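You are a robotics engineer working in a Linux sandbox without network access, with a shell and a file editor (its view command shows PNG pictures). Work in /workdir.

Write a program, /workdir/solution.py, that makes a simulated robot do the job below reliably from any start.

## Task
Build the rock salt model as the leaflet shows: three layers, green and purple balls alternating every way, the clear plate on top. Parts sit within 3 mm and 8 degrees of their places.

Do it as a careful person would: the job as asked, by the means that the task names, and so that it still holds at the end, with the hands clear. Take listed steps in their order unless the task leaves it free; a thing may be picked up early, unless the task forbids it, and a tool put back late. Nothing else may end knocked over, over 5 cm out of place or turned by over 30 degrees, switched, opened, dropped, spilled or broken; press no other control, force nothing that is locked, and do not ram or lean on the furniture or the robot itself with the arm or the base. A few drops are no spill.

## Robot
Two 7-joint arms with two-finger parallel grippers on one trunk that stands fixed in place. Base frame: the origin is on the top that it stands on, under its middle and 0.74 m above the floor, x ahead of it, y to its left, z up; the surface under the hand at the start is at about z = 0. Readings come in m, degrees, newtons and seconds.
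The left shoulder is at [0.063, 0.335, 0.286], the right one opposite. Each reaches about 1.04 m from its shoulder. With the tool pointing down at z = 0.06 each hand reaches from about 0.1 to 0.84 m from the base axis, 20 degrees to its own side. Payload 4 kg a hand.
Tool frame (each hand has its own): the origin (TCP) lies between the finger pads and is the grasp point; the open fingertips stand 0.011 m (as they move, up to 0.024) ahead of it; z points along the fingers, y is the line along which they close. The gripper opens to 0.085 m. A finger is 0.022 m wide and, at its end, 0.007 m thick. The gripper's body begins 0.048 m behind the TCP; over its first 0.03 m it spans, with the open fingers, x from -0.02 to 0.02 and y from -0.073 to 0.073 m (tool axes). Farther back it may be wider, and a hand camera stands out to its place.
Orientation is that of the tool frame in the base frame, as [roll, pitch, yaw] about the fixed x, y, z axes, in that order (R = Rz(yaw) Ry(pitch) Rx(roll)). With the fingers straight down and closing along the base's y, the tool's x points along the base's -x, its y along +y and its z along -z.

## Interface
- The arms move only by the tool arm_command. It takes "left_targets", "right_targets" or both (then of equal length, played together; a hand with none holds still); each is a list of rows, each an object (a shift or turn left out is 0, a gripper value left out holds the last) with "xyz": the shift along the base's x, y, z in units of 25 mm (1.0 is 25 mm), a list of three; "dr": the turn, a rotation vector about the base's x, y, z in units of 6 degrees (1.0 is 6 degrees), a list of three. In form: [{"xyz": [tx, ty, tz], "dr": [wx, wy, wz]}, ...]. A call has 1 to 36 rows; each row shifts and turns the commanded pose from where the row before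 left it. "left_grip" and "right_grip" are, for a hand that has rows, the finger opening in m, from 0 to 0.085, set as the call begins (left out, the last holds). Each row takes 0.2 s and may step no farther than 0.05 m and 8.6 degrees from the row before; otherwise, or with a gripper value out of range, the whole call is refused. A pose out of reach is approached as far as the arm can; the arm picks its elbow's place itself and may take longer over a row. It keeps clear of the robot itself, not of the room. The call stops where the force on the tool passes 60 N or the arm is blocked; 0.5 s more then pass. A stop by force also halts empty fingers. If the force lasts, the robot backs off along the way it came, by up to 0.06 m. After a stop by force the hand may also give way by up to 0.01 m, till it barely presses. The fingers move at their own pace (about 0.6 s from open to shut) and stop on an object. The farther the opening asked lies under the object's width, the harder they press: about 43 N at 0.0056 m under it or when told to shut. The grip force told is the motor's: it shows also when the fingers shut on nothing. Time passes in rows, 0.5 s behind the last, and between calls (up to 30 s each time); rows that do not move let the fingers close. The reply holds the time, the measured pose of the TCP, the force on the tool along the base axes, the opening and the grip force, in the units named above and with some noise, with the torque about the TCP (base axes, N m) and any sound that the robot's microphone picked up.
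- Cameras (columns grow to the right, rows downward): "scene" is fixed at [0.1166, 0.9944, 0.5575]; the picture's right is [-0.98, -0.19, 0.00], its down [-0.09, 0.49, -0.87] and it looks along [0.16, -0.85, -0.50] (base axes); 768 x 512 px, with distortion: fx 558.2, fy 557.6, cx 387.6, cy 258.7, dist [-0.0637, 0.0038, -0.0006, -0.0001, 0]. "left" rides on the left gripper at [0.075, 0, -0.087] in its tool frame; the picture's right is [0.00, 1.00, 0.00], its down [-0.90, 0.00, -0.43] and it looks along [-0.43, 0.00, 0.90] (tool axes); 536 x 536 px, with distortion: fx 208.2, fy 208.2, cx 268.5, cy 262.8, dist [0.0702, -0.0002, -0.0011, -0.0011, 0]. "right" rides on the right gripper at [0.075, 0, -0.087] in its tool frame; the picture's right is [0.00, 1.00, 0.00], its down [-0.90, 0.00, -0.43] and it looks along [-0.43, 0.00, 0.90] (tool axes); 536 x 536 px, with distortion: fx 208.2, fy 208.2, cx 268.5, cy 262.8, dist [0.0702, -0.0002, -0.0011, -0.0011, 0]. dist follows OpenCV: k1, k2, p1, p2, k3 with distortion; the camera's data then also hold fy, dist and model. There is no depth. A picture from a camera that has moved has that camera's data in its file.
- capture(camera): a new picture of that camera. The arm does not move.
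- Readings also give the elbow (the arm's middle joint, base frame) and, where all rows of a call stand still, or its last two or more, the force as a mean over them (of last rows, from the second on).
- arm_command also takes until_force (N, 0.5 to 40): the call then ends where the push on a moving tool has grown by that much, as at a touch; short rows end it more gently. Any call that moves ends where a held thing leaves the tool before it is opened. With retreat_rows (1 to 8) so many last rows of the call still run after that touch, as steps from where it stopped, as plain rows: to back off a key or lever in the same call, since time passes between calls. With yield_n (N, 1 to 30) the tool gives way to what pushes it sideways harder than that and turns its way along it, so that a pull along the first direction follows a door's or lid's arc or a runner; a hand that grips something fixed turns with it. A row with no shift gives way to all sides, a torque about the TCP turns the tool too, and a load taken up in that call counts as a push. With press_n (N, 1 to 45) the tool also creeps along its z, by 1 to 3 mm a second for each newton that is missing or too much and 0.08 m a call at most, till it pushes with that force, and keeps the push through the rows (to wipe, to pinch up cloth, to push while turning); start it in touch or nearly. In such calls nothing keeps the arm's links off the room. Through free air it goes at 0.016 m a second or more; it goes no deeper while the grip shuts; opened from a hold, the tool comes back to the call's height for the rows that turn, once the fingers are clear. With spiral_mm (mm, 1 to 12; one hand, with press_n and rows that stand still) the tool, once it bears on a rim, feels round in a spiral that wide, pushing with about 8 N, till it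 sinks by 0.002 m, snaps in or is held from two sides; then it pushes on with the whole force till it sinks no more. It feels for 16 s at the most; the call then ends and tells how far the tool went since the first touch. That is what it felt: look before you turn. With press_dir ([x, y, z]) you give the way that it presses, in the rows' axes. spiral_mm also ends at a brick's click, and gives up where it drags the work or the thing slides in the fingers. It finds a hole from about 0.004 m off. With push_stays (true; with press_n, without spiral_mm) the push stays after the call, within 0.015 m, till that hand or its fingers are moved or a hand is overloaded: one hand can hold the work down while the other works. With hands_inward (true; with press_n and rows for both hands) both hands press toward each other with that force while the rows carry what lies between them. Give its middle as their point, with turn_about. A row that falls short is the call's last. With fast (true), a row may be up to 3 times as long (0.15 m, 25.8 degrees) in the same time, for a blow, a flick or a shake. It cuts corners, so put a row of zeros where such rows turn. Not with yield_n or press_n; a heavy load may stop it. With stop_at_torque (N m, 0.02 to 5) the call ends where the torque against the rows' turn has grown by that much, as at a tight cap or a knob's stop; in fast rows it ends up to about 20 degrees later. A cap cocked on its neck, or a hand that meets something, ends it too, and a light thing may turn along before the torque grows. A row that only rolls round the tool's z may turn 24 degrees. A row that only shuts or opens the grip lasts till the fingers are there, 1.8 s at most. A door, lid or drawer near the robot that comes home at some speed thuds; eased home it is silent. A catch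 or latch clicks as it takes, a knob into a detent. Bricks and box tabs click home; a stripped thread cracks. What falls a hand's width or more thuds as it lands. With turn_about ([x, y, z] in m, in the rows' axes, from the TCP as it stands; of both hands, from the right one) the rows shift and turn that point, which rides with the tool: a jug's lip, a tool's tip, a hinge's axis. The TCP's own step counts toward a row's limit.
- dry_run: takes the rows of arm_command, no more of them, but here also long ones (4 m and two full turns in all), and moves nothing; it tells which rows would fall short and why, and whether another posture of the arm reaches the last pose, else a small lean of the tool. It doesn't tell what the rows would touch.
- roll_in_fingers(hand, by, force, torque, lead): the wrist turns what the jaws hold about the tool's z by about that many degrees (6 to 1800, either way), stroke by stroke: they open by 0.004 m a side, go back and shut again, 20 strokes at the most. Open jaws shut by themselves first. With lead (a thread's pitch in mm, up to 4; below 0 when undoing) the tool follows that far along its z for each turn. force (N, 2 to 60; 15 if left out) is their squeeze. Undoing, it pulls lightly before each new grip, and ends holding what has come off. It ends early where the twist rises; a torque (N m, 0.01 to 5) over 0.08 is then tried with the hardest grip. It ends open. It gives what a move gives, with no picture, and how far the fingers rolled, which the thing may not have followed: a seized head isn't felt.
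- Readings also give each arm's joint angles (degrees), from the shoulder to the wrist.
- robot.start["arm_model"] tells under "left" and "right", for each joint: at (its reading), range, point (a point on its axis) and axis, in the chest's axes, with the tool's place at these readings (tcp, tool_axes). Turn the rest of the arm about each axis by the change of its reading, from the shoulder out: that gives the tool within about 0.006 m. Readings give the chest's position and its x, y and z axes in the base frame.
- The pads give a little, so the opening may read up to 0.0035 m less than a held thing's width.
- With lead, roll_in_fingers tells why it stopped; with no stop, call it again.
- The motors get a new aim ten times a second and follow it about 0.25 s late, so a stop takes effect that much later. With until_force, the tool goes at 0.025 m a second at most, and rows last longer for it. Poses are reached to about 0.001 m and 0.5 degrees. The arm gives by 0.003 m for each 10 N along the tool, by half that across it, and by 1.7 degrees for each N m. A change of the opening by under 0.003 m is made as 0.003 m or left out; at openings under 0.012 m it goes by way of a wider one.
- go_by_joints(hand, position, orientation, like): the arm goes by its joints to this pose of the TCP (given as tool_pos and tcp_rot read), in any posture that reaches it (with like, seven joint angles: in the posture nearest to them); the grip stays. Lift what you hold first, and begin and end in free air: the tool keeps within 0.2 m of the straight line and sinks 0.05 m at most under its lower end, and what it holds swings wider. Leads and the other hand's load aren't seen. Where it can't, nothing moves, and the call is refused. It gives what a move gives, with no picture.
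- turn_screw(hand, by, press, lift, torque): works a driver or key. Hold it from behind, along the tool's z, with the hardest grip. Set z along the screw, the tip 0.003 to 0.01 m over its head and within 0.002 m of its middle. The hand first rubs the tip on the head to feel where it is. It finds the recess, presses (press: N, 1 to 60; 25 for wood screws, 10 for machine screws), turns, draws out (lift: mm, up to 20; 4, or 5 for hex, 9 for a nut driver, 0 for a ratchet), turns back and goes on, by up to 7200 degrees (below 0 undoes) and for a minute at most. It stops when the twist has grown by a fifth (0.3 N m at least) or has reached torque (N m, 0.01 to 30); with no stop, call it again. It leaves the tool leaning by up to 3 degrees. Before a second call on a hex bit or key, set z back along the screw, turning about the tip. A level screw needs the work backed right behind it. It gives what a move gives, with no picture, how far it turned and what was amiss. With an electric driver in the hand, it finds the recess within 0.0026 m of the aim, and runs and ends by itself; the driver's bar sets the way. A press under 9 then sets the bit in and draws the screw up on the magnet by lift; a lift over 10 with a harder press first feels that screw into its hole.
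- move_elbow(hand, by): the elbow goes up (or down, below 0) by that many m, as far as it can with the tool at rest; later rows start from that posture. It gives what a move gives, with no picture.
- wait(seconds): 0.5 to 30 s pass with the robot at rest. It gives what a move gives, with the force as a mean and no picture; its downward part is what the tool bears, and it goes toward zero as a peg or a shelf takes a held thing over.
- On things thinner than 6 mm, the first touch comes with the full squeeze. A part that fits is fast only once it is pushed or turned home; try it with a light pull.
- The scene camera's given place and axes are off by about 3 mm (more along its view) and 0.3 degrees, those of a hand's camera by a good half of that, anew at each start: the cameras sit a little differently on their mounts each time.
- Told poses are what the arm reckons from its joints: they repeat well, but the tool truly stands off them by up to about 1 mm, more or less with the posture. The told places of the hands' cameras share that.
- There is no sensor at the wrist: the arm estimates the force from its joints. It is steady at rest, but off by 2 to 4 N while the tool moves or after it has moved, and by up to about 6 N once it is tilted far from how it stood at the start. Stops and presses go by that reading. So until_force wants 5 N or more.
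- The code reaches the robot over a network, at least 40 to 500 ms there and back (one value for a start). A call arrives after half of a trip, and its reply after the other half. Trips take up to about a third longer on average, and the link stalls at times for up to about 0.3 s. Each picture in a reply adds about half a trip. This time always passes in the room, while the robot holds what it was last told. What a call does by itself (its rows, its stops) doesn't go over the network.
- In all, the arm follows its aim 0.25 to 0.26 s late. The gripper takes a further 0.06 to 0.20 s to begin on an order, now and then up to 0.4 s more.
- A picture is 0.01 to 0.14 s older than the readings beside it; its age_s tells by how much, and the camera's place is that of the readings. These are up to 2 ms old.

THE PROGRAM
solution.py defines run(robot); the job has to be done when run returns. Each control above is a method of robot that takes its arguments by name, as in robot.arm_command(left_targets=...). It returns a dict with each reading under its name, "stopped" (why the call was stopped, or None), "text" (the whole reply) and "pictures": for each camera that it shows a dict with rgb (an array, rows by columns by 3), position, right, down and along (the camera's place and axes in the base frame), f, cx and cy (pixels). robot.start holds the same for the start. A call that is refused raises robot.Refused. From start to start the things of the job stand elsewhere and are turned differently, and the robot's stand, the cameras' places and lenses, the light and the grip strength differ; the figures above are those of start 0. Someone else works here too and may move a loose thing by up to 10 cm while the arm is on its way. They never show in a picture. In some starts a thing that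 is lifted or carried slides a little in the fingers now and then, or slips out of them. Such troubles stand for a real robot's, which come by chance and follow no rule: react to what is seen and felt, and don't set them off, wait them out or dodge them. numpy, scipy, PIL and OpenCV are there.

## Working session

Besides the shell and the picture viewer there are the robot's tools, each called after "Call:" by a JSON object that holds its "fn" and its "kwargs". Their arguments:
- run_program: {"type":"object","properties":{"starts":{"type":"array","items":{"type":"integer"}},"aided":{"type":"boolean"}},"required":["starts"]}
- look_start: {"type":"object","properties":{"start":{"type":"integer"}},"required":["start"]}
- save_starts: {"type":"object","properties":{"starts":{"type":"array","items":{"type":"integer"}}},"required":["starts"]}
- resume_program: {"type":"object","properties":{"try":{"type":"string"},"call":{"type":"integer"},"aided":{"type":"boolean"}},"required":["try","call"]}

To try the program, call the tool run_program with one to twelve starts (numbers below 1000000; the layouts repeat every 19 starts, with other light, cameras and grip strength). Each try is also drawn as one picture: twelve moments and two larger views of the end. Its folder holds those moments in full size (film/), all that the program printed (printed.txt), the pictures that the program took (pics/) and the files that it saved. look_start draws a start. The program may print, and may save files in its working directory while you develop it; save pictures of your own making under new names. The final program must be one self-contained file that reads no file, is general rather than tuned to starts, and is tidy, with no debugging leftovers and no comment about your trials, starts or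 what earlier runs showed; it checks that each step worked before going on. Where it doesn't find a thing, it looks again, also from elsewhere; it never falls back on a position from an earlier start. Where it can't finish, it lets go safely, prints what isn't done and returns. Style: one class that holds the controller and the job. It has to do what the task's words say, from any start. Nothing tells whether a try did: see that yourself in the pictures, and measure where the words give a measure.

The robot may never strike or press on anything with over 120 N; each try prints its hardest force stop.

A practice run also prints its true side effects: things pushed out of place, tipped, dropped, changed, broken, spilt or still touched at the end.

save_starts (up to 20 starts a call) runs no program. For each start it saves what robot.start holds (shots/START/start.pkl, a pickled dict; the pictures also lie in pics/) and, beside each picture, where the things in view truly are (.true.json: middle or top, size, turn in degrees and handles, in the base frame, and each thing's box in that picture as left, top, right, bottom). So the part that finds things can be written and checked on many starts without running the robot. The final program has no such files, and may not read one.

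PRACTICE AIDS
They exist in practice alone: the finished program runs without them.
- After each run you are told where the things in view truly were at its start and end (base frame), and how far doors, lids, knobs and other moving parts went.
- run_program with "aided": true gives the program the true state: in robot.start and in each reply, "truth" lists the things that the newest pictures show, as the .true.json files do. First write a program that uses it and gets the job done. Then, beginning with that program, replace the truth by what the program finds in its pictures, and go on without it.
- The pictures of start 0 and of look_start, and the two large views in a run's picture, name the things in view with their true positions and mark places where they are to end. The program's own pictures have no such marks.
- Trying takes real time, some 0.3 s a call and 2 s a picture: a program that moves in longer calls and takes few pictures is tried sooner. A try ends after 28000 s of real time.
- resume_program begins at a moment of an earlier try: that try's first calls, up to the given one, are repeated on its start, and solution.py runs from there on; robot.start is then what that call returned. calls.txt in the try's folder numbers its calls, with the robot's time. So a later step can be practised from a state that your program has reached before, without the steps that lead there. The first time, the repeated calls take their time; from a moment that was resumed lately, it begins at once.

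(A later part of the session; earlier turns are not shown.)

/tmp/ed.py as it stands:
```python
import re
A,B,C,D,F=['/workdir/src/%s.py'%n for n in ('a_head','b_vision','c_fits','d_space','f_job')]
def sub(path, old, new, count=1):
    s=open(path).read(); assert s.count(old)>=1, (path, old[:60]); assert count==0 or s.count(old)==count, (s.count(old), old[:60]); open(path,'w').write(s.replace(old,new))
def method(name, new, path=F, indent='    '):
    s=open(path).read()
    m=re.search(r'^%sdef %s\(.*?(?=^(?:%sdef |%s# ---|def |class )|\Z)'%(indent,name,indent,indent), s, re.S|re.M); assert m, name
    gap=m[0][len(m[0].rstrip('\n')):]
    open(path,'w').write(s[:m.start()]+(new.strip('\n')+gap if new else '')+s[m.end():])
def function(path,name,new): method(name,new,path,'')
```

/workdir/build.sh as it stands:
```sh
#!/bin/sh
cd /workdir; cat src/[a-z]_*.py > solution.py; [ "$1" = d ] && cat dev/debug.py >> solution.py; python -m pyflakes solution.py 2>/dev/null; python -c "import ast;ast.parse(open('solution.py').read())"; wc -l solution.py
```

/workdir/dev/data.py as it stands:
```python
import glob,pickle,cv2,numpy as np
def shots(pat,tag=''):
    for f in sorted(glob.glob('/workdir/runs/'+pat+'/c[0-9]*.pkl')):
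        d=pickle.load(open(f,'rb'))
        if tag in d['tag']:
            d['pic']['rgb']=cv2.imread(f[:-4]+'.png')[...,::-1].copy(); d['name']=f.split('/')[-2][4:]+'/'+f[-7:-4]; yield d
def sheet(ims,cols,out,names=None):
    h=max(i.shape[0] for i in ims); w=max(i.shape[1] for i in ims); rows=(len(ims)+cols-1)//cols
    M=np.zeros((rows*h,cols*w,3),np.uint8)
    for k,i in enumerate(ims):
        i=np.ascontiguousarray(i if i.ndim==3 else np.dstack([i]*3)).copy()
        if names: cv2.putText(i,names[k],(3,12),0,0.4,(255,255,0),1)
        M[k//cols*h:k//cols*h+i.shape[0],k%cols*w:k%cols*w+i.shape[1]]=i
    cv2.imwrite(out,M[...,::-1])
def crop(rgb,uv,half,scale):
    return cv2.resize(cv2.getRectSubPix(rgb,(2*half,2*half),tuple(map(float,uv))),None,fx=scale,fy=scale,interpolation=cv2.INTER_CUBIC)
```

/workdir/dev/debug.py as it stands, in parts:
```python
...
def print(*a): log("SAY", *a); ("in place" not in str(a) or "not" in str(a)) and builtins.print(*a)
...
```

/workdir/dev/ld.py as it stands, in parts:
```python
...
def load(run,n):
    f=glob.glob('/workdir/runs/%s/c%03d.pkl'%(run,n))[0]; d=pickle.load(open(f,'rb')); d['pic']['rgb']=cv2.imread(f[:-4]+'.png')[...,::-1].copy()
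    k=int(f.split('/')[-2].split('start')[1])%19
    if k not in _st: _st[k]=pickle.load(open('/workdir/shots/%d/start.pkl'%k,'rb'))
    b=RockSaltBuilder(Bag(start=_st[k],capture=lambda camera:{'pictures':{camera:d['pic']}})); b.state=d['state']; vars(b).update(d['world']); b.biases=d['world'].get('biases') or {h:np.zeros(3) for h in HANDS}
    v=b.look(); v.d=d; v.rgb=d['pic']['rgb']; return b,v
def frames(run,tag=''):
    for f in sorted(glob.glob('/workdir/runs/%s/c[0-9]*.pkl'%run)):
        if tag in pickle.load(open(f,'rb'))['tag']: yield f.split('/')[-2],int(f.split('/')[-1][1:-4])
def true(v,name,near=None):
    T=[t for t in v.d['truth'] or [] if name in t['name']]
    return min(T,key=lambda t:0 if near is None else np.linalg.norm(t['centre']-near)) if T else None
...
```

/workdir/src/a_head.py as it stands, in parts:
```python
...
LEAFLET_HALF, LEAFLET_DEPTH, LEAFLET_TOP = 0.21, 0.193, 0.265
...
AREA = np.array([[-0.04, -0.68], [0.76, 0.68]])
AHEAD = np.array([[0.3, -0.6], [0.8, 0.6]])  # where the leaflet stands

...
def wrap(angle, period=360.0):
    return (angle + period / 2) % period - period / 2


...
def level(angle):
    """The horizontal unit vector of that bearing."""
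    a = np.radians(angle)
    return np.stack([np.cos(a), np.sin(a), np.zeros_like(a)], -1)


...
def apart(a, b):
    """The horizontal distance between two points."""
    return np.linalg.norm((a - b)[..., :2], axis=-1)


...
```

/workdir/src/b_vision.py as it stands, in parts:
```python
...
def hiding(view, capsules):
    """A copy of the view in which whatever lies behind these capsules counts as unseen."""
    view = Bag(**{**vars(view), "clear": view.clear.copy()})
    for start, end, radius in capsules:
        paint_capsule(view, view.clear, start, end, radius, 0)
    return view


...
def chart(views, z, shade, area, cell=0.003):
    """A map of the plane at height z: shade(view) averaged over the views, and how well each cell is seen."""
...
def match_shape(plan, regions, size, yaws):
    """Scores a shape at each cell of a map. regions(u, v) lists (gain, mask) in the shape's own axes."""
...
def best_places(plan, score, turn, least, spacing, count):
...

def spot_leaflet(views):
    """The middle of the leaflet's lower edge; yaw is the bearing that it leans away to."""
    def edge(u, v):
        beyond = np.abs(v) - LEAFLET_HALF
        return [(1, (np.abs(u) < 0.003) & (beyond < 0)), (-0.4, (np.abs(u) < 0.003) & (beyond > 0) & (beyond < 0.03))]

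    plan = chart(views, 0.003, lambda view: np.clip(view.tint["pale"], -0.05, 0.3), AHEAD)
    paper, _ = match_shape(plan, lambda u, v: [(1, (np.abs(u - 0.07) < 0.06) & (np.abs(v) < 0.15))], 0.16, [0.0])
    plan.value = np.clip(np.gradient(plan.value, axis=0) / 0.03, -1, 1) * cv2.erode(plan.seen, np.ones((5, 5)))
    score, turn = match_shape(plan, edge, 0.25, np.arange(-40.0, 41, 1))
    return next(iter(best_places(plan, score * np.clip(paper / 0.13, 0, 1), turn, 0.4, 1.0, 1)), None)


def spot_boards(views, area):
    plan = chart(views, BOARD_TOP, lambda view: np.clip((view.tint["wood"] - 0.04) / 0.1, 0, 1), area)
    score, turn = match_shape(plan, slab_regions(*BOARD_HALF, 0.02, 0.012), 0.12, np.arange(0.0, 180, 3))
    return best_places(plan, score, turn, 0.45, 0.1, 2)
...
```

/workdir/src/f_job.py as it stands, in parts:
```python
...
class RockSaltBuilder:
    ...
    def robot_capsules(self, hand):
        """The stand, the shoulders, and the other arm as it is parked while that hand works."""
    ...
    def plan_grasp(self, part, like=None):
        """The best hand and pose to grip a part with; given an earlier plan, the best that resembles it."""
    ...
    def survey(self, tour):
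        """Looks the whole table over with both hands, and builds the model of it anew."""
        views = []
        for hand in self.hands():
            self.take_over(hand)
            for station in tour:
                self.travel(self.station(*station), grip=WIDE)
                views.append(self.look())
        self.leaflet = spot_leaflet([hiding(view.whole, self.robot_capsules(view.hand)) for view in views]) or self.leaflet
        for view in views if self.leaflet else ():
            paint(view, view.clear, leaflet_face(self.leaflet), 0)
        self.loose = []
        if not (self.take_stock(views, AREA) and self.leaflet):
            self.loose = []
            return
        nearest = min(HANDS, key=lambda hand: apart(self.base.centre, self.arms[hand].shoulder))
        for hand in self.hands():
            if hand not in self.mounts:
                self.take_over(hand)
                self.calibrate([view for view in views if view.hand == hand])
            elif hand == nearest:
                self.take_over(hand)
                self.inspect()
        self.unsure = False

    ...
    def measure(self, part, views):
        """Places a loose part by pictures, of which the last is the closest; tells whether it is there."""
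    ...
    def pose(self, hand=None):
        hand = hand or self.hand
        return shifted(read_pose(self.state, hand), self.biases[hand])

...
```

```bash
cd /workdir && cat > /tmp/e2.py <<'E'
exec(open('/tmp/ed.py').read())
function(B,'spot_leaflet','''
def spot_leaflet(views):
    """The middle of the leaflet's lower edge, or None; yaw is the bearing that it leans away to."""
    def sheet(u, v):
        return [(1, (np.abs(u - 0.05) < 0.05) & (np.abs(v) < 0.18)), (-1, (np.abs(u + 0.04) < 0.03) & (np.abs(v) < 0.18))]

    def edge(u, v):
        return [(1, (np.abs(u) < 0.0035) & (np.abs(v) < LEAFLET_HALF))]

    plan = chart(views, 0.003, lambda view: np.clip(view.tint["pale"], -0.15, 0.3), AHEAD)
    paper, _ = match_shape(plan, sheet, 0.2, np.arange(-30.0, 31, 15))
    plan.value = np.clip(np.gradient(plan.value, axis=0) / 0.02, -1, 1) * cv2.erode(plan.seen, np.ones((5, 5)))
    plan.seen = np.ones_like(plan.seen)
    score, turn = match_shape(plan, edge, 0.22, np.arange(-40.0, 41, 1))
    return next(iter(best_places(plan, score * np.clip(paper / 0.06, 0, 1), turn, 0.4, 1.0, 1)), None)
''')
sub(A,'AHEAD = np.array([[0.3, -0.6], [0.8, 0.6]])','AHEAD = np.array([[0.3, -0.68], [0.8, 0.68]])')
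E
python /tmp/e2.py; cat > dev/t3.py <<'E'
from ld import *
TR={}
for k in range(19):
    import json
    for f in glob.glob('/workdir/shots/%d/pics/*.true.json'%k):
        T=json.load(open(f)); T=T if isinstance(T,list) else T.get('things',[])
        for t in T:
            if 'leaflet' in t['name']: TR[k]=t
for r in sorted(glob.glob('/workdir/runs/%s'%sys.argv[1])):
    r=r.split('/')[-1]; ns=[n for _,n in frames(r,'survey')]
    if not ns: continue
    groups=np.split(ns,np.where(np.diff(ns)>1)[0]+1)
    for g in groups[:2]:
        if len(g)>8: g=g[:8]
        bv=[load(r,int(n)) for n in g]; b=bv[-1][0]; views=[v for _,v in bv]
        L=spot_leaflet([hiding(v.whole,b.robot_capsules(v.hand)) for v in views])
        T=TR.get(int(r.split('start')[1])%19)
        if L and T: print(r,g[0],'score %.2f'%L.score,'err',np.round((L.centre+level(L.yaw)*0.0965-T['centre'])[:2]*1000),'%.1f'%wrap(L.yaw-T.get('turn',T.get('yaw',0))-90),end=' | ')
        else: print(r,g[0],len(g),L and (L.centre,L.score),end=' | ')
    print()
E
python dev/t3.py '00[568]_start*'
```

```text
Traceback (most recent call last):
  File "/workdir/dev/t3.py", line 15, in <module>
    bv=[load(r,int(n)) for n in g]; b=bv[-1][0]; views=[v for _,v in bv]
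        ~~~~^^^^^^^^^^
  File "/workdir/dev/ld.py", line 10, in load
    b=RockSaltBuilder(Bag(start=_st[k],capture=lambda camera:{'pictures':{camera:d['pic']}})); b.state=d['state']; vars(b).update(d['world']); b.biases=d['world'].get('biases') or {h:np.zeros(3) for h in HANDS}
                                                                                                                                  ~^^^^^^^^^
KeyError: 'world'
```

```bash
cd /workdir && ls -d runs/00[5-7]* | tr '\n' ' '; python dev/t3.py '00[68]_start*' 2>&1 | cut -c1-200
```

```text
runs/005_start1 runs/006_start0 runs/006_start10 runs/006_start11 runs/006_start12 runs/006_start13 runs/006_start15 runs/006_start16 runs/006_start18 runs/006_start2 runs/006_start3 runs/006_start5 runs/006_start9 runs/007_start2 runs/007_start3 Traceback (most recent call last):
  File "/workdir/dev/t3.py", line 15, in <module>
    bv=[load(r,int(n)) for n in g]; b=bv[-1][0]; views=[v for _,v in bv]
        ~~~~^^^^^^^^^^
  File "/workdir/dev/ld.py", line 10, in load
    b=RockSaltBuilder(Bag(start=_st[k],capture=lambda camera:{'pictures':{camera:d['pic']}})); b.state=d['state']; vars(b).update(d['world']); b.biases=d['world'].get('biases') or {h:np.zeros(3) for h
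                                                                                                                                  ~^^^^^^^^^
KeyError: 'world'
```

```bash
cd /workdir && python - <<'E'
s=open('dev/ld.py').read()
s=s.replace("vars(b).update(d['world'])","d.setdefault('world',{'hand':d['hand']}); vars(b).update(d['world'])")
open('dev/ld.py','w').write(s)
E
python - <<'E'
import pickle
d=pickle.load(open('/workdir/runs/006_start0/c001.pkl','rb')); print(d.keys(), d['tag'])
E
python dev/t3.py '00[68]_start*' 2>&1 | cut -c1-200
```

```text
dict_keys(['pic', 'hand', 'tag', 'truth', 'state']) survey
006_start0 1 score 0.98 err [-1.  3.] 0.0 | 006_start0 11 score 0.49 err [-1. -8.] 1.0 | 
006_start10 1 score 0.96 err [-2. -6.] 0.0 | 006_start10 9 score 0.62 err [-2. -6.] 0.0 | 
006_start11 1 score 0.96 err [2. 6.] 1.0 | 006_start11 11 score 0.55 err [  11. -137.] 0.0 | 
006_start12 1 score 0.97 err [3. 7.] 0.0 | 006_start12 9 score 0.80 err [   3. -122.] 2.0 | 
006_start13 1 score 0.73 err [ 2. 87.] 0.0 | 006_start13 9 score 1.00 err [-1. -3.] 0.0 | 
006_start15 1 score 0.94 err [1. 9.] 1.0 | 006_start15 9 score 0.92 err [  4. -34.] 0.0 | 
006_start16 1 score 0.58 err [-195.  231.] 15.0 | 006_start16 9 score 0.99 err [-1. -5.] -1.0 | 
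006_start18 1 score 0.60 err [-3.  4.] 1.0 | 006_start18 9 score 0.96 err [ -3. -10.] 0.0 | 
006_start2 1 score 0.85 err [-1. 13.] 0.0 | 006_start2 9 score 0.90 err [-1. -5.] 0.0 | 
006_start3 1 score 0.99 err [-0.  3.] 0.0 | 006_start3 9 score 0.63 err [  15. -129.] 0.0 | 
006_start5 1 score 0.99 err [1. 1.] 0.0 | 006_start5 9 score 0.71 err [  13. -110.] 0.0 | 
006_start9 1 score 1.00 err [ 1. -4.] 0.0 | 006_start9 9 score 0.84 err [ 13. -58.] 0.0 | 
008_start19 1 score 1.00 err [ 2. -3.] 0.0 | 
008_start2 1 score 1.00 err [-1. -2.] 0.0 | 008_start2 22 score 0.99 err [ 2. -5.] 0.0 | 
008_start20 1 6 (array([ 0.51, -0.09,  0.  ]), np.float64(0.9996972680091858)) | 
008_start23 1 score 0.97 err [  1. -10.] 0.0 | 
008_start24 1 score 1.00 err [ 1. -2.] 0.0 | 
008_start25 1 score 0.99 err [ 2. -4.] 0.0 | 008_start25 16 score 1.00 err [-1. -4.] 0.0 | 
008_start26 1 score 1.00 err [-0.  2.] 1.0 | 008_start26 87 score 0.98 err [-0. -7.] 1.0 | 
008_start27 1 score 1.00 err [ 2. -0.] 0.0 | 
008_start28 1 score 1.00 err [4. 2.] 0.0 | 
008_start29 1 score 0.97 err [-2. -3.] 0.0 | 008_start29 100 score 0.96 err [-2. -3.] 0.0 | 
008_start30 1 score 0.96 err [-1.  6.] 1.0 | 
008_start31 1 score 1.00 err [ 0. -3.] 1.0 | 008_start31 79 score 1.00 err [ 0. -5.] 0.0 | 
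```

```bash
cd /workdir && cat > /tmp/e2.py <<'E'
exec(open('/tmp/ed.py').read())
sub(B,'turn, 0.4, 1.0, 1)), None)','turn, 0.65, 1.0, 1)), None)')
sub(F,'''        self.leaflet = spot_leaflet([hiding(view.whole, self.robot_capsules(view.hand)) for view in views]) or self.leaflet
''','''        leaflet = spot_leaflet([hiding(view.whole, self.robot_capsules(view.hand)) for view in views])
        self.leaflet = max(filter(None, [leaflet, self.leaflet]), key=lambda found: found.score, default=None)
''')
E
python /tmp/e2.py; ./build.sh d; cat > dev/t2.py <<'E'
from ld import *
for r,n,k,c in (('008_start31',91,'green',(0.147,0.343)),('008_start31',93,'green',(0.147,0.343)),('008_start24',86,'green',None),('008_start24',89,'green',None),('008_start27',76,'green',None),('008_start27',90,'green',None),('008_start26',86,'purple',None)):
    b,v=load(r,n); p=min([q for q in b.loose if q.kind==k],key=lambda q:apart(q.centre,b.pose()[:3]))
    ok=b.measure(p,[v.whole]); t=true(v,k,p.centre); print(r,n,ok,(t['centre']-p.centre)*1000,p.axes[:,2],t['tilt'])
    t0=time.time(); g=b.plan_grasp(p); print('   ',g and (g.hand,g.pose,round(g.cost,2)),'%.1f s'%(time.time()-t0))
b,v=load('008_start31',93)
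for p in b.loose:
    g=b.plan_grasp(p); print(p.kind,p.centre,g and (g.hand,g.pose,round(g.cost,2)))
E
python dev/t2.py
```

```text
1586 solution.py
008_start31 91 True [-1.05  0.42  0.  ] [-0.97 -0.24  0.07] 90
    ('left', array([  0.16,   0.35,   0.03,  14.13, -36.  ,   0.  ]), np.float64(3.24)) 0.0 s
008_start31 93 True [-1.88  0.36  0.  ] [-0.97 -0.24  0.05] 90
    ('left', array([  0.16,   0.35,   0.03,  13.61, -36.  ,   0.  ]), np.float64(3.22)) 0.0 s
008_start24 86 True [ 0.81  1.14 -0.  ] [0. 0. 1.] 0
    ('left', array([  0.16,   0.36,   0.03,   0.  , -36.  ,   0.  ]), np.float64(1.7)) 0.3 s
008_start24 89 True [-0.24  0.95  0.  ] [0. 0. 1.] 0
    ('left', array([  0.16,   0.37,   0.03,  30.  , -36.  ,   0.  ]), np.float64(1.68)) 0.3 s
008_start27 76 True [ 0.58 -0.78  0.  ] [0. 0. 1.] 0
    ('left', array([  0.18,   0.39,   0.03,  15.  , -28.  ,   0.  ]), np.float64(1.5)) 0.2 s
008_start27 90 True [ 0.46 -0.69  0.  ] [0. 0. 1.] 0
    ('left', array([  0.18,   0.39,   0.03,  45.  , -28.  ,   0.  ]), np.float64(1.5)) 0.2 s
008_start26 86 True [ 0.62  0.51 -0.  ] [0. 0. 1.] 0
    ('left', array([  0.15,   0.29,   0.03,  15.  , -36.  ,   0.  ]), np.float64(2.2)) 0.6 s
purple [0.11 0.27 0.01] ('left', array([  0.11,   0.26,   0.03, 265.63, -36.  ,   0.  ]), np.float64(4.46))
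plate [ 0.2  -0.33 -0.  ] ('left', array([  0.21,  -0.32,   0.03,  30.  , -10.  ,   0.  ]), np.float64(1.57))
green [0.15 0.34 0.02] ('left', array([  0.16,   0.35,   0.03,  14.29, -36.  ,   0.  ]), np.float64(3.21))
```

Call:
{"fn": "run_program", "kwargs": {"starts": [40,41,45,48,49,50,51,52,53,54,55,56], "aided": true}}

```text
start 40: the program ran to its end; ended at 625 s after 305 calls; force stops 0; side effects: none; picture: runs/012_start40/film.png
truly, at the start (base frame, m): lattice base middle [0.447, -0.004, 0.083], turned 101.0 degrees; green chloride ball middle [0.347, -0.159, 0.034], turned -9.0 degrees; purple sodium ball middle [0.223, 0.061, 0.022], turned -91.0 degrees; green chloride ball middle [0.23, -0.249, 0.022], turned 130.0 degrees; purple sodium ball middle [0.28, -0.187, 0.022], turned 38.0 degrees; purple sodium ball middle [0.233, -0.183, 0.022], turned -141.0 degrees; green chloride ball middle [0.433, -0.21, 0.022], turned 54.0 degrees; purple sodium ball middle [0.397, 0.319, 0.022], turned -36.0 degrees; green chloride ball middle [0.465, 0.171, 0.022], turned 61.0 degrees; green chloride ball middle [0.399, 0.118, 0.022], turned 68.0 degrees; purple sodium ball middle [0.34, -0.058, 0.022], turned -94.0 degrees; green chloride ball middle [0.261, 0.291, 0.034], turned -56.0 degrees; purple sodium ball middle [0.426, 0.245, 0.022], turned -68.0 degrees; top plate middle [0.4, -0.337, 0.014], turned 38.0 degrees; peg board middle [0.302, 0.269, 0.014], turned -123.0 degrees; peg board middle [0.345, -0.18, 0.014], turned -90.0 degrees
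truly, at the end (base frame, m): lattice base middle [0.447, -0.004, 0.083], turned 101.0 degrees; green chloride ball middle [0.421, 0.014, 0.042], turned -25.0 degrees; purple sodium ball middle [0.465, 0.022, 0.13], turned -6.0 degrees; green chloride ball middle [0.429, -0.03, 0.086], turned 46.0 degrees; purple sodium ball middle [0.429, -0.029, 0.13], turned -116.0 degrees; purple sodium ball middle [0.464, 0.021, 0.042], turned 48.0 degrees; green chloride ball middle [0.465, 0.022, 0.086], turned -103.0 degrees; purple sodium ball middle [0.421, 0.014, 0.086], turned 150.0 degrees; green chloride ball middle [0.472, -0.021, 0.042], turned -32.0 degrees; green chloride ball middle [0.472, -0.021, 0.13], turned 169.0 degrees; purple sodium ball middle [0.429, -0.03, 0.042], turned 78.0 degrees; green chloride ball middle [0.421, 0.014, 0.13], turned 73.0 degrees; purple sodium ball middle [0.472, -0.022, 0.086], turned -168.0 degrees; top plate middle [0.447, -0.003, 0.165], turned 101.0 degrees
The model is built.

start 41: the program ran to its end; ended at 664 s after 358 calls; force stops 0; side effects: none; picture: runs/012_start41/film.png
truly, at the start (base frame, m): lattice base middle [0.359, 0.066, 0.083], turned 173.0 degrees; green chloride ball middle [0.207, -0.075, 0.022], turned 110.0 degrees; purple sodium ball middle [0.221, -0.212, 0.022], turned -11.0 degrees; green chloride ball middle [0.196, -0.131, 0.022], turned 6.0 degrees; purple sodium ball middle [0.394, -0.152, 0.022], turned 60.0 degrees; purple sodium ball middle [0.182, -0.204, 0.022], turned -112.0 degrees; green chloride ball middle [0.333, -0.047, 0.015], turned 1.0 degrees; purple sodium ball middle [0.389, 0.395, 0.022], turned 57.0 degrees; green chloride ball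 middle [0.38, 0.207, 0.022], turned -90.0 degrees; green chloride ball middle [0.228, 0.103, 0.022], turned -29.0 degrees; purple sodium ball middle [0.288, 0.39, 0.022], turned 1.0 degrees; green chloride ball middle [0.169, 0.115, 0.022], turned -173.0 degrees; purple sodium ball middle [0.17, 0.049, 0.022], turned 95.0 degrees; top plate middle [0.304, -0.381, 0.014], turned 64.0 degrees; leaflet middle [0.576, 0.142, 0.133], turned -83.0 degrees; peg board middle [0.295, 0.29, 0.014], turned -90.0 degrees
truly, at the end (base frame, m): lattice base middle [0.359, 0.066, 0.083], turned 173.0 degrees; green chloride ball middle [0.335, 0.047, 0.13], turned -76.0 degrees; purple sodium ball middle [0.334, 0.047, 0.086], turned -104.0 degrees; green chloride ball middle [0.339, 0.091, 0.086], turned -73.0 degrees; purple sodium ball middle [0.339, 0.09, 0.042], turned -128.0 degrees; purple sodium ball middle [0.383, 0.085, 0.086], turned -68.0 degrees; green chloride ball middle [0.383, 0.086, 0.13], turned 57.0 degrees; purple sodium ball middle [0.378, 0.042, 0.13], turned 142.0 degrees; green chloride ball middle [0.335, 0.047, 0.042], turned -66.0 degrees; green chloride ball middle [0.383, 0.086, 0.042], turned 70.0 degrees; purple sodium ball middle [0.34, 0.09, 0.13], turned 145.0 degrees; green chloride ball middle [0.378, 0.041, 0.086], turned -7.0 degrees; purple sodium ball middle [0.378, 0.042, 0.042], turned -19.0 degrees; top plate middle [0.359, 0.065, 0.165], turned -7.0 degrees; collection rack middle [0.355, -0.855, 0.042], turned -90.0 degrees; peg board middle [0.295, 0.29, 0.014], turned -90.0 degrees
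The model is built.

start 45: the program ran to its end; ended at 701 s after 365 calls; force stops 0; side effects: none; picture: runs/012_start45/film.png
truly, at the start (base frame, m): lattice base middle [0.255, 0.18, 0.083], turned -90.0 degrees; green chloride ball middle [0.346, -0.082, 0.022], turned 82.0 degrees; purple sodium ball middle [0.164, 0.118, 0.022], turned -167.0 degrees; green chloride ball middle [0.149, 0.169, 0.022], turned 73.0 degrees; purple sodium ball middle [0.201, -0.27, 0.022], turned -59.0 degrees; purple sodium ball middle [0.146, 0.284, 0.022], turned 108.0 degrees; green chloride ball middle [0.338, -0.186, 0.022], turned -22.0 degrees; purple sodium ball middle [0.215, 0.283, 0.022], turned 8.0 degrees; green chloride ball middle [0.356, 0.142, 0.022], turned -165.0 degrees; green chloride ball middle [0.223, 0.434, 0.034], turned -49.0 degrees; purple sodium ball middle [0.166, 0.525, 0.022], turned -12.0 degrees; green chloride ball middle [0.361, 0.436, 0.022], turned -110.0 degrees; purple sodium ball middle [0.275, 0.527, 0.022], turned -54.0 degrees; top plate middle [0.121, 0.022, 0.014], turned 102.0 degrees; leaflet middle [0.546, 0.055, 0.133], turned -99.0 degrees; peg board middle [0.283, 0.005, 0.014], turned -95.0 degrees
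truly, at the end (base frame, m): lattice base middle [0.255, 0.18, 0.083], turned -90.0 degrees; green chloride ball middle [0.277, 0.202, 0.086], turned -28.0 degrees; purple sodium ball middle [0.278, 0.202, 0.042], turned 70.0 degrees; green chloride ball middle [0.277, 0.158, 0.042], turned 67.0 degrees; purple sodium ball middle [0.234, 0.202, 0.086], turned -135.0 degrees; purple sodium ball middle [0.233, 0.158, 0.13], turned -40.0 degrees; green chloride ball middle [0.233, 0.159, 0.086], turned -25.0 degrees; purple sodium ball middle [0.234, 0.158, 0.042], turned -134.0 degrees; green chloride ball middle [0.233, 0.202, 0.042], turned 0.0 degrees; green chloride ball middle [0.232, 0.202, 0.13], turned 97.0 degrees; purple sodium ball middle [0.277, 0.202, 0.13], turned 30.0 degrees; green chloride ball middle [0.278, 0.158, 0.13], turned -111.0 degrees; purple sodium ball middle [0.277, 0.158, 0.086], turned -87.0 degrees; top plate middle [0.256, 0.181, 0.165], turned 180.0 degrees; collection rack middle [0.305, -0.755, 0.042], turned -90.0 degrees; peg board middle [0.259, 0.407, 0.014], turned -92.0 degrees
The model is built.

start 48: the program ran to its end; ended at 673 s after 364 calls; force stops 0; side effects: none; picture: runs/012_start48/film.png
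truly, at the start (base frame, m): lattice base middle [0.335, 0.063, 0.083], turned 89.0 degrees; green chloride ball middle [0.146, 0.012, 0.022], turned -11.0 degrees; purple sodium ball middle [0.122, 0.057, 0.022], turned 173.0 degrees; green chloride ball middle [0.296, -0.352, 0.022], turned -91.0 degrees; purple sodium ball middle [0.334, 0.181, 0.022], turned -109.0 degrees; purple sodium ball middle [0.162, -0.36, 0.022], turned 80.0 degrees; green chloride ball middle [0.333, -0.119, 0.022], turned -88.0 degrees; purple sodium ball middle [0.212, 0.436, 0.022], turned 79.0 degrees; green chloride ball middle [0.373, -0.064, 0.022], turned -136.0 degrees; green chloride ball middle [0.165, 0.386, 0.022], turned -8.0 degrees; purple sodium ball middle [0.141, 0.21, 0.022], turned -102.0 degrees; green chloride ball middle [0.321, 0.227, 0.022], turned 7.0 degrees; purple sodium ball middle [0.156, 0.136, 0.022], turned -106.0 degrees; top plate middle [0.053, -0.188, 0.014], turned -100.0 degrees; leaflet middle [0.554, 0.131, 0.133], turned -91.0 degrees; peg board middle [0.245, 0.29, 0.014], turned -90.0 degrees
truly, at the end (base frame, m): lattice base middle [0.335, 0.063, 0.083], turned 89.0 degrees; green chloride ball middle [0.357, 0.085, 0.086], turned -100.0 degrees; purple sodium ball middle [0.312, 0.086, 0.086], turned 1.0 degrees; green chloride ball middle [0.313, 0.086, 0.13], turned 89.0 degrees; purple sodium ball middle [0.358, 0.085, 0.13], turned 144.0 degrees; green chloride ball middle [0.312, 0.042, 0.086], turned -72.0 degrees; purple sodium ball middle [0.312, 0.041, 0.13], turned -76.0 degrees; green chloride ball middle [0.357, 0.042, 0.042], turned 41.0 degrees; green chloride ball middle [0.356, 0.041, 0.13], turned -82.0 degrees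; purple sodium ball middle [0.357, 0.041, 0.086], turned -126.0 degrees; green chloride ball middle [0.313, 0.086, 0.042], turned -32.0 degrees; purple sodium ball middle [0.312, 0.041, 0.042], turned -4.0 degrees; top plate middle [0.334, 0.064, 0.165], turned -1.0 degrees; collection rack middle [0.305, -0.855, 0.042], turned -90.0 degrees
The model is built.

start 49: the program ran to its end; ended at 789 s after 416 calls; force stops 0; side effects: none; picture: runs/012_start49/film.png
truly, at the start (base frame, m): lattice base middle [0.333, 0.166, 0.083], turned -88.0 degrees; green chloride ball middle [0.469, 0.06, 0.022], turned 128.0 degrees; purple sodium ball middle [0.28, -0.247, 0.022], turned 42.0 degrees; green chloride ball middle [0.351, -0.259, 0.022], turned -168.0 degrees; purple sodium ball middle [0.451, -0.039, 0.022], turned -21.0 degrees; purple sodium ball middle [0.355, -0.026, 0.034], turned 26.0 degrees; green chloride ball middle [0.408, -0.146, 0.022], turned 92.0 degrees; purple sodium ball middle [0.443, 0.29, 0.022], turned 13.0 degrees; green chloride ball middle [0.317, 0.441, 0.022], turned 135.0 degrees; green chloride ball middle [0.217, 0.139, 0.022], turned 45.0 degrees; purple sodium ball middle [0.346, 0.349, 0.034], turned -74.0 degrees; green chloride ball middle [0.267, 0.291, 0.022], turned -60.0 degrees; purple sodium ball middle [0.267, 0.342, 0.022], turned -132.0 degrees; top plate middle [0.111, 0.012, 0.014], turned -100.0 degrees; leaflet middle [0.655, 0.182, 0.133], turned -87.0 degrees; peg board middle [0.345, 0.34, 0.014], turned -90.0 degrees
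truly, at the end (base frame, m): lattice base middle [0.333, 0.166, 0.083], turned -88.0 degrees; green chloride ball middle [0.356, 0.144, 0.042], turned -56.0 degrees; purple sodium ball middle [0.31, 0.187, 0.086], turned -63.0 degrees; green chloride ball middle [0.31, 0.187, 0.13], turned 157.0 degrees; purple sodium ball middle [0.353, 0.189, 0.042], turned 63.0 degrees; purple sodium ball middle [0.311, 0.143, 0.042], turned 136.0 degrees; green chloride ball middle [0.354, 0.189, 0.086], turned -9.0 degrees; purple sodium ball middle [0.355, 0.144, 0.086], turned -55.0 degrees; green chloride ball middle [0.355, 0.144, 0.13], turned 2.0 degrees; green chloride ball middle [0.31, 0.187, 0.042], turned -133.0 degrees; purple sodium ball middle [0.311, 0.143, 0.13], turned 122.0 degrees; green chloride ball middle [0.311, 0.143, 0.086], turned -28.0 degrees; purple sodium ball middle [0.354, 0.189, 0.13], turned -58.0 degrees; top plate middle [0.332, 0.165, 0.165], turned 2.0 degrees; collection rack middle [0.405, -0.805, 0.042], turned -90.0 degrees; peg board middle [0.345, 0.34, 0.014], turned -90.0 degrees
green: not held
plate: not held
The model is built.

start 50: the program ran to its end; ended at 635 s after 302 calls; force stops 0; side effects: none; picture: runs/012_start50/film.png
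truly, at the start (base frame, m): lattice base middle [0.456, 0.029, 0.083], turned -114.0 degrees; green chloride ball middle [0.46, 0.212, 0.022], turned 133.0 degrees; purple sodium ball middle [0.232, -0.176, 0.022], turned 179.0 degrees; green chloride ball middle [0.258, -0.229, 0.022], turned 93.0 degrees; purple sodium ball middle [0.426, -0.233, 0.022], turned -107.0 degrees; purple sodium ball middle [0.408, -0.156, 0.022], turned -87.0 degrees; green chloride ball middle [0.325, -0.14, 0.034], turned 19.0 degrees; purple sodium ball middle [0.299, 0.378, 0.022], turned 17.0 degrees; green chloride ball middle [0.289, 0.146, 0.022], turned -171.0 degrees; green chloride ball middle [0.237, 0.143, 0.022], turned 93.0 degrees; purple sodium ball middle [0.23, 0.012, 0.022], turned -178.0 degrees; green chloride ball middle [0.245, 0.351, 0.022], turned 35.0 degrees; purple sodium ball middle [0.223, 0.101, 0.022], turned 87.0 degrees; top plate middle [0.205, -0.327, 0.014], turned -133.0 degrees; peg board middle [0.342, 0.249, 0.014], turned -87.0 degrees; leaflet middle [0.678, 0.073, 0.133], turned -93.0 degrees
truly, at the end (base frame, m): lattice base middle [0.456, 0.029, 0.083], turned -114.0 degrees; green chloride ball middle [0.427, 0.018, 0.086], turned -41.0 degrees; purple sodium ball middle [0.427, 0.018, 0.042], turned -41.0 degrees; green chloride ball middle [0.467, 0.0, 0.042], turned 180.0 degrees; purple sodium ball middle [0.467, 0.0, 0.086], turned -11.0 degrees; purple sodium ball middle [0.485, 0.041, 0.13], turned 174.0 degrees; green chloride ball middle [0.444, 0.058, 0.042], turned -150.0 degrees; purple sodium ball middle [0.427, 0.017, 0.13], turned -174.0 degrees; green chloride ball middle [0.444, 0.058, 0.13], turned -148.0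 degrees; green chloride ball middle [0.484, 0.04, 0.086], turned 87.0 degrees; purple sodium ball middle [0.484, 0.04, 0.042], turned 119.0 degrees; green chloride ball middle [0.467, 0.0, 0.13], turned -143.0 degrees; purple sodium ball middle [0.445, 0.058, 0.086], turned -169.0 degrees; top plate middle [0.456, 0.029, 0.165], turned -113.0 degrees
The model is built.

start 51: the program ran to its end; ended at 692 s after 325 calls; force stops 0; side effects: none; picture: runs/012_start51/film.png
truly, at the start (base frame, m): lattice base middle [0.287, 0.008, 0.083], turned 84.0 degrees; green chloride ball middle [0.166, -0.133, 0.022], turned -115.0 degrees; purple sodium ball middle [0.398, -0.073, 0.022], turned -172.0 degrees; green chloride ball middle [0.389, -0.15, 0.016], turned 87.0 degrees; purple sodium ball middle [0.371, -0.288, 0.022], turned -12.0 degrees; purple sodium ball middle [0.243, -0.335, 0.022], turned 165.0 degrees; green chloride ball middle [0.283, -0.11, 0.022], turned -30.0 degrees; purple sodium ball middle [0.171, 0.139, 0.022], turned 14.0 degrees; green chloride ball middle [0.388, 0.135, 0.022], turned -132.0 degrees; green chloride ball middle [0.222, 0.202, 0.022], turned 97.0 degrees; purple sodium ball middle [0.386, 0.076, 0.022], turned -10.0 degrees; green chloride ball middle [0.375, 0.279, 0.022], turned 9.0 degrees; purple sodium ball middle [0.218, 0.149, 0.022], turned -91.0 degrees; top plate middle [0.416, -0.384, 0.014], turned 174.0 degrees; leaflet middle [0.625, -0.1, 0.133], turned -93.0 degrees; peg board middle [0.295, 0.19, 0.014], turned -90.0 degrees
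truly, at the end (base frame, m): lattice base middle [0.287, 0.008, 0.083], turned 84.0 degrees; green chloride ball middle [0.311, 0.028, 0.086], turned 51.0 degrees; purple sodium ball middle [0.267, 0.033, 0.086], turned -5.0 degrees; green chloride ball middle [0.267, 0.033, 0.13], turned -66.0 degrees; purple sodium ball middle [0.263, -0.011, 0.13], turned 130.0 degrees; purple sodium ball middle [0.311, 0.028, 0.13], turned -36.0 degrees; green chloride ball middle [0.263, -0.011, 0.086], turned 159.0 degrees; purple sodium ball middle [0.262, -0.011, 0.042], turned 81.0 degrees; green chloride ball middle [0.267, 0.032, 0.042], turned -44.0 degrees; green chloride ball middle [0.306, -0.015, 0.042], turned -122.0 degrees; purple sodium ball middle [0.31, 0.028, 0.042], turned 111.0 degrees; green chloride ball middle [0.307, -0.016, 0.13], turned -87.0 degrees; purple sodium ball middle [0.307, -0.016, 0.086], turned 38.0 degrees; top plate middle [0.286, 0.009, 0.165], turned 174.0 degrees
The model is built.

start 52: the program ran to its end; ended at 667 s after 324 calls; force stops 0; side effects: none; picture: runs/012_start52/film.png
truly, at the start (base frame, m): lattice base middle [0.291, 0.049, 0.083], turned 84.0 degrees; green chloride ball middle [0.168, -0.365, 0.022], turned 79.0 degrees; purple sodium ball middle [0.336, -0.321, 0.022], turned -17.0 degrees; green chloride ball middle [0.123, -0.142, 0.022], turned 128.0 degrees; purple sodium ball middle [0.253, -0.138, 0.034], turned -147.0 degrees; purple sodium ball middle [0.237, -0.181, 0.034], turned 102.0 degrees; green chloride ball middle [0.153, 0.057, 0.022], turned 55.0 degrees; purple sodium ball middle [0.256, 0.366, 0.022], turned 66.0 degrees; green chloride ball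 middle [0.354, 0.21, 0.022], turned -169.0 degrees; green chloride ball middle [0.151, -0.078, 0.022], turned 88.0 degrees; purple sodium ball middle [0.342, 0.287, 0.022], turned -79.0 degrees; green chloride ball middle [0.172, -0.01, 0.022], turned 151.0 degrees; purple sodium ball middle [0.14, 0.196, 0.022], turned 54.0 degrees; top plate middle [0.365, -0.247, 0.014], turned -104.0 degrees; leaflet middle [0.559, 0.079, 0.133], turned -97.0 degrees; peg board middle [0.245, 0.24, 0.014], turned -90.0 degrees
truly, at the end (base frame, m): lattice base middle [0.291, 0.049, 0.083], turned 84.0 degrees; green chloride ball middle [0.271, 0.073, 0.13], turned -147.0 degrees; purple sodium ball middle [0.271, 0.073, 0.086], turned 117.0 degrees; green chloride ball middle [0.266, 0.029, 0.086], turned 28.0 degrees; purple sodium ball middle [0.267, 0.029, 0.042], turned 50.0 degrees; purple sodium ball middle [0.311, 0.026, 0.086], turned -150.0 degrees; green chloride ball middle [0.31, 0.025, 0.042], turned -121.0 degrees; purple sodium ball middle [0.266, 0.029, 0.13], turned -88.0 degrees; green chloride ball middle [0.271, 0.074, 0.042], turned 32.0 degrees; green chloride ball middle [0.315, 0.069, 0.086], turned -92.0 degrees; purple sodium ball middle [0.314, 0.069, 0.042], turned 9.0 degrees; green chloride ball middle [0.31, 0.025, 0.13], turned -125.0 degrees; purple sodium ball middle [0.315, 0.069, 0.13], turned 128.0 degrees; top plate middle [0.29, 0.049, 0.165], turned -96.0 degrees
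The model is built.

start 53: the program ran to its end; ended at 936 s after 414 calls; force stops 0; side effects: none; picture: runs/012_start53/film.png
truly, at the start (base frame, m): lattice base middle [0.33, 0.126, 0.083], turned 96.0 degrees; green chloride ball middle [0.172, 0.042, 0.022], turned -99.0 degrees; purple sodium ball middle [0.263, -0.24, 0.022], turned 133.0 degrees; green chloride ball middle [0.204, -0.278, 0.022], turned -23.0 degrees; purple sodium ball middle [0.214, 0.182, 0.022], turned 128.0 degrees; purple sodium ball middle [0.26, -0.07, 0.034], turned 30.0 degrees; green chloride ball middle [0.378, -0.219, 0.022], turned 0.0 degrees; purple sodium ball middle [0.276, 0.483, 0.022], turned 112.0 degrees; green chloride ball middle [0.219, 0.128, 0.022], turned -169.0 degrees; green chloride ball middle [0.193, 0.271, 0.022], turned 39.0 degrees; purple sodium ball middle [0.356, 0.359, 0.022], turned -105.0 degrees; green chloride ball middle [0.39, 0.277, 0.022], turned -64.0 degrees; purple sodium ball middle [0.218, 0.389, 0.022], turned -41.0 degrees; top plate middle [0.353, -0.298, 0.014], turned -159.0 degrees; leaflet middle [0.545, 0.02, 0.133], turned -83.0 degrees; peg board middle [0.295, 0.34, 0.014], turned -90.0 degrees
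truly, at the end (base frame, m): lattice base middle [0.33, 0.126, 0.083], turned 96.0 degrees; green chloride ball middle [0.355, 0.106, 0.042], turned -178.0 degrees; purple sodium ball middle [0.354, 0.106, 0.086], turned 39.0 degrees; green chloride ball middle [0.354, 0.106, 0.13], turned -84.0 degrees; purple sodium ball middle [0.35, 0.15, 0.042], turned 51.0 degrees; purple sodium ball middle [0.31, 0.102, 0.042], turned -12.0 degrees; green chloride ball middle [0.35, 0.15, 0.086], turned 112.0 degrees; purple sodium ball middle [0.306, 0.145, 0.086], turned 144.0 degrees; green chloride ball middle [0.306, 0.146, 0.042], turned 42.0 degrees; green chloride ball middle [0.306, 0.146, 0.13], turned -149.0 degrees; purple sodium ball middle [0.31, 0.101, 0.13], turned 126.0 degrees; green chloride ball middle [0.31, 0.102, 0.086], turned -142.0 degrees; purple sodium ball middle [0.284, 0.2, 0.011], turned -63.0 degrees; top plate middle [0.353, -0.298, 0.014], turned -159.0 degrees; collection rack middle [0.355, -0.805, 0.042], turned -90.0 degrees; peg board middle [0.295, 0.34, 0.014], turned -90.0 degrees
purple: not held
Not done: 1 balls and the top plate are not on the rods.

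start 54: the program ran to its end; ended at 606 s after 330 calls; force stops 0; side effects: none; picture: runs/012_start54/film.png
truly, at the start (base frame, m): lattice base middle [0.384, -0.049, 0.083], turned -73.0 degrees; green chloride ball middle [0.427, -0.256, 0.022], turned 105.0 degrees; purple sodium ball middle [0.38, -0.468, 0.022], turned 117.0 degrees; green chloride ball middle [0.223, -0.114, 0.022], turned -81.0 degrees; purple sodium ball middle [0.326, -0.173, 0.022], turned -16.0 degrees; purple sodium ball middle [0.428, -0.324, 0.022], turned 70.0 degrees; green chloride ball middle [0.341, -0.326, 0.034], turned -46.0 degrees; purple sodium ball middle [0.257, 0.208, 0.022], turned -90.0 degrees; green chloride ball middle [0.31, 0.183, 0.034], turned 115.0 degrees; green chloride ball middle [0.446, 0.124, 0.022], turned 134.0 degrees; purple sodium ball middle [0.357, 0.267, 0.022], turned -160.0 degrees; green chloride ball middle [0.421, 0.219, 0.022], turned -139.0 degrees; purple sodium ball middle [0.228, 0.116, 0.022], turned -127.0 degrees; top plate middle [0.147, -0.446, 0.014], turned 24.0 degrees; peg board middle [0.345, 0.14, 0.014], turned -90.0 degrees; peg board middle [0.345, -0.28, 0.014], turned -90.0 degrees
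truly, at the end (base frame, m): lattice base middle [0.384, -0.049, 0.083], turned -73.0 degrees; green chloride ball middle [0.369, -0.076, 0.086], turned -157.0 degrees; purple sodium ball middle [0.398, -0.021, 0.042], turned -153.0 degrees; green chloride ball middle [0.412, -0.064, 0.042], turned -160.0 degrees; purple sodium ball middle [0.37, -0.076, 0.042], turned -35.0 degrees; purple sodium ball middle [0.399, -0.021, 0.13], turned 74.0 degrees; green chloride ball middle [0.411, -0.064, 0.13], turned -104.0 degrees; purple sodium ball middle [0.412, -0.064, 0.086], turned 94.0 degrees; green chloride ball middle [0.399, -0.021, 0.086], turned 114.0 degrees; green chloride ball middle [0.357, -0.034, 0.042], turned -127.0 degrees; purple sodium ball middle [0.369, -0.077, 0.13], turned -160.0 degrees; green chloride ball middle [0.356, -0.034, 0.13], turned -4.0 degrees; purple sodium ball middle [0.357, -0.034, 0.086], turned -37.0 degrees; top plate middle [0.384, -0.049, 0.165], turned 107.0 degrees; peg board middle [0.345, -0.28, 0.014], turned -90.0 degrees
The model is built.

start 55: the program ran to its end; ended at 653 s after 339 calls; force stops 0; side effects: none; picture: runs/012_start55/film.png
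truly, at the start (base frame, m): lattice base middle [0.315, 0.137, 0.083], turned -167.0 degrees; green chloride ball middle [0.419, -0.074, 0.022], turned 96.0 degrees; purple sodium ball middle [0.276, -0.227, 0.022], turned -131.0 degrees; green chloride ball middle [0.441, -0.13, 0.022], turned 155.0 degrees; purple sodium ball middle [0.319, -0.267, 0.022], turned 93.0 degrees; purple sodium ball middle [0.247, -0.175, 0.022], turned -107.0 degrees; green chloride ball middle [0.274, -0.306, 0.022], turned -97.0 degrees; purple sodium ball middle [0.368, 0.399, 0.034], turned -179.0 degrees; green chloride ball middle [0.372, 0.329, 0.034], turned -62.0 degrees; green chloride ball middle [0.461, 0.085, 0.022], turned -60.0 degrees; purple sodium ball middle [0.472, 0.382, 0.022], turned 93.0 degrees; green chloride ball middle [0.347, 0.475, 0.022], turned -133.0 degrees; purple sodium ball middle [0.266, 0.28, 0.022], turned 40.0 degrees; top plate middle [0.473, -0.225, 0.014], turned 59.0 degrees; peg board middle [0.386, 0.328, 0.014], turned -87.0 degrees; leaflet middle [0.644, 0.051, 0.133], turned -91.0 degrees
truly, at the end (base frame, m): lattice base middle [0.315, 0.137, 0.083], turned -167.0 degrees; green chloride ball middle [0.341, 0.12, 0.086], turned 72.0 degrees; purple sodium ball middle [0.298, 0.11, 0.086], turned 39.0 degrees; green chloride ball middle [0.299, 0.111, 0.042], turned 77.0 degrees; purple sodium ball middle [0.331, 0.164, 0.086], turned -85.0 degrees; purple sodium ball middle [0.288, 0.153, 0.13], turned -167.0 degrees; green chloride ball middle [0.331, 0.163, 0.13], turned -10.0 degrees; purple sodium ball middle [0.342, 0.121, 0.13], turned 90.0 degrees; green chloride ball middle [0.288, 0.154, 0.086], turned -168.0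 degrees; green chloride ball middle [0.332, 0.164, 0.042], turned 75.0 degrees; purple sodium ball middle [0.342, 0.121, 0.042], turned 36.0 degrees; green chloride ball middle [0.298, 0.111, 0.13], turned -135.0 degrees; purple sodium ball middle [0.288, 0.154, 0.042], turned 155.0 degrees; top plate middle [0.315, 0.138, 0.165], turned 102.0 degrees; collection rack middle [0.405, -0.805, 0.042], turned -90.0 degrees; peg board middle [0.386, 0.328, 0.014], turned -87.0 degrees
purple: not held
The model is built.

start 56: the program ran to its end; ended at 649 s after 322 calls; force stops 0; side effects: none; picture: runs/012_start56/film.png
truly, at the start (base frame, m): lattice base middle [0.279, -0.056, 0.083], turned -88.0 degrees; green chloride ball middle [0.206, 0.051, 0.022], turned 167.0 degrees; purple sodium ball middle [0.174, -0.353, 0.022], turned -34.0 degrees; green chloride ball middle [0.372, -0.322, 0.022], turned 98.0 degrees; purple sodium ball middle [0.319, -0.359, 0.022], turned -145.0 degrees; purple sodium ball middle [0.396, -0.214, 0.022], turned -73.0 degrees; green chloride ball middle [0.21, -0.172, 0.022], turned -117.0 degrees; purple sodium ball middle [0.165, -0.026, 0.022], turned 65.0 degrees; green chloride ball middle [0.411, -0.055, 0.022], turned -104.0 degrees; green chloride ball middle [0.204, 0.167, 0.022], turned 105.0 degrees; purple sodium ball middle [0.39, 0.301, 0.022], turned 130.0 degrees; green chloride ball middle [0.394, 0.251, 0.022], turned 58.0 degrees; purple sodium ball middle [0.273, 0.325, 0.022], turned 81.0 degrees; top plate middle [0.226, -0.479, 0.014], turned 49.0 degrees; leaflet middle [0.576, -0.138, 0.133], turned -93.0 degrees; peg board middle [0.295, 0.19, 0.014], turned -90.0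 degrees
truly, at the end (base frame, m): lattice base middle [0.279, -0.056, 0.083], turned -88.0 degrees; green chloride ball middle [0.302, -0.076, 0.042], turned -7.0 degrees; purple sodium ball middle [0.257, -0.079, 0.13], turned 107.0 degrees; green chloride ball middle [0.256, -0.034, 0.13], turned -93.0 degrees; purple sodium ball middle [0.256, -0.035, 0.086], turned -106.0 degrees; purple sodium ball middle [0.3, -0.032, 0.042], turned 23.0 degrees; green chloride ball middle [0.302, -0.077, 0.13], turned -159.0 degrees; purple sodium ball middle [0.257, -0.078, 0.042], turned 158.0 degrees; green chloride ball middle [0.3, -0.032, 0.086], turned 153.0 degrees; green chloride ball middle [0.257, -0.035, 0.042], turned -72.0 degrees; purple sodium ball middle [0.302, -0.077, 0.086], turned 68.0 degrees; green chloride ball middle [0.258, -0.079, 0.086], turned 66.0 degrees; purple sodium ball middle [0.3, -0.033, 0.13], turned 36.0 degrees; top plate middle [0.279, -0.055, 0.165], turned 92.0 degrees
The model is built.
```

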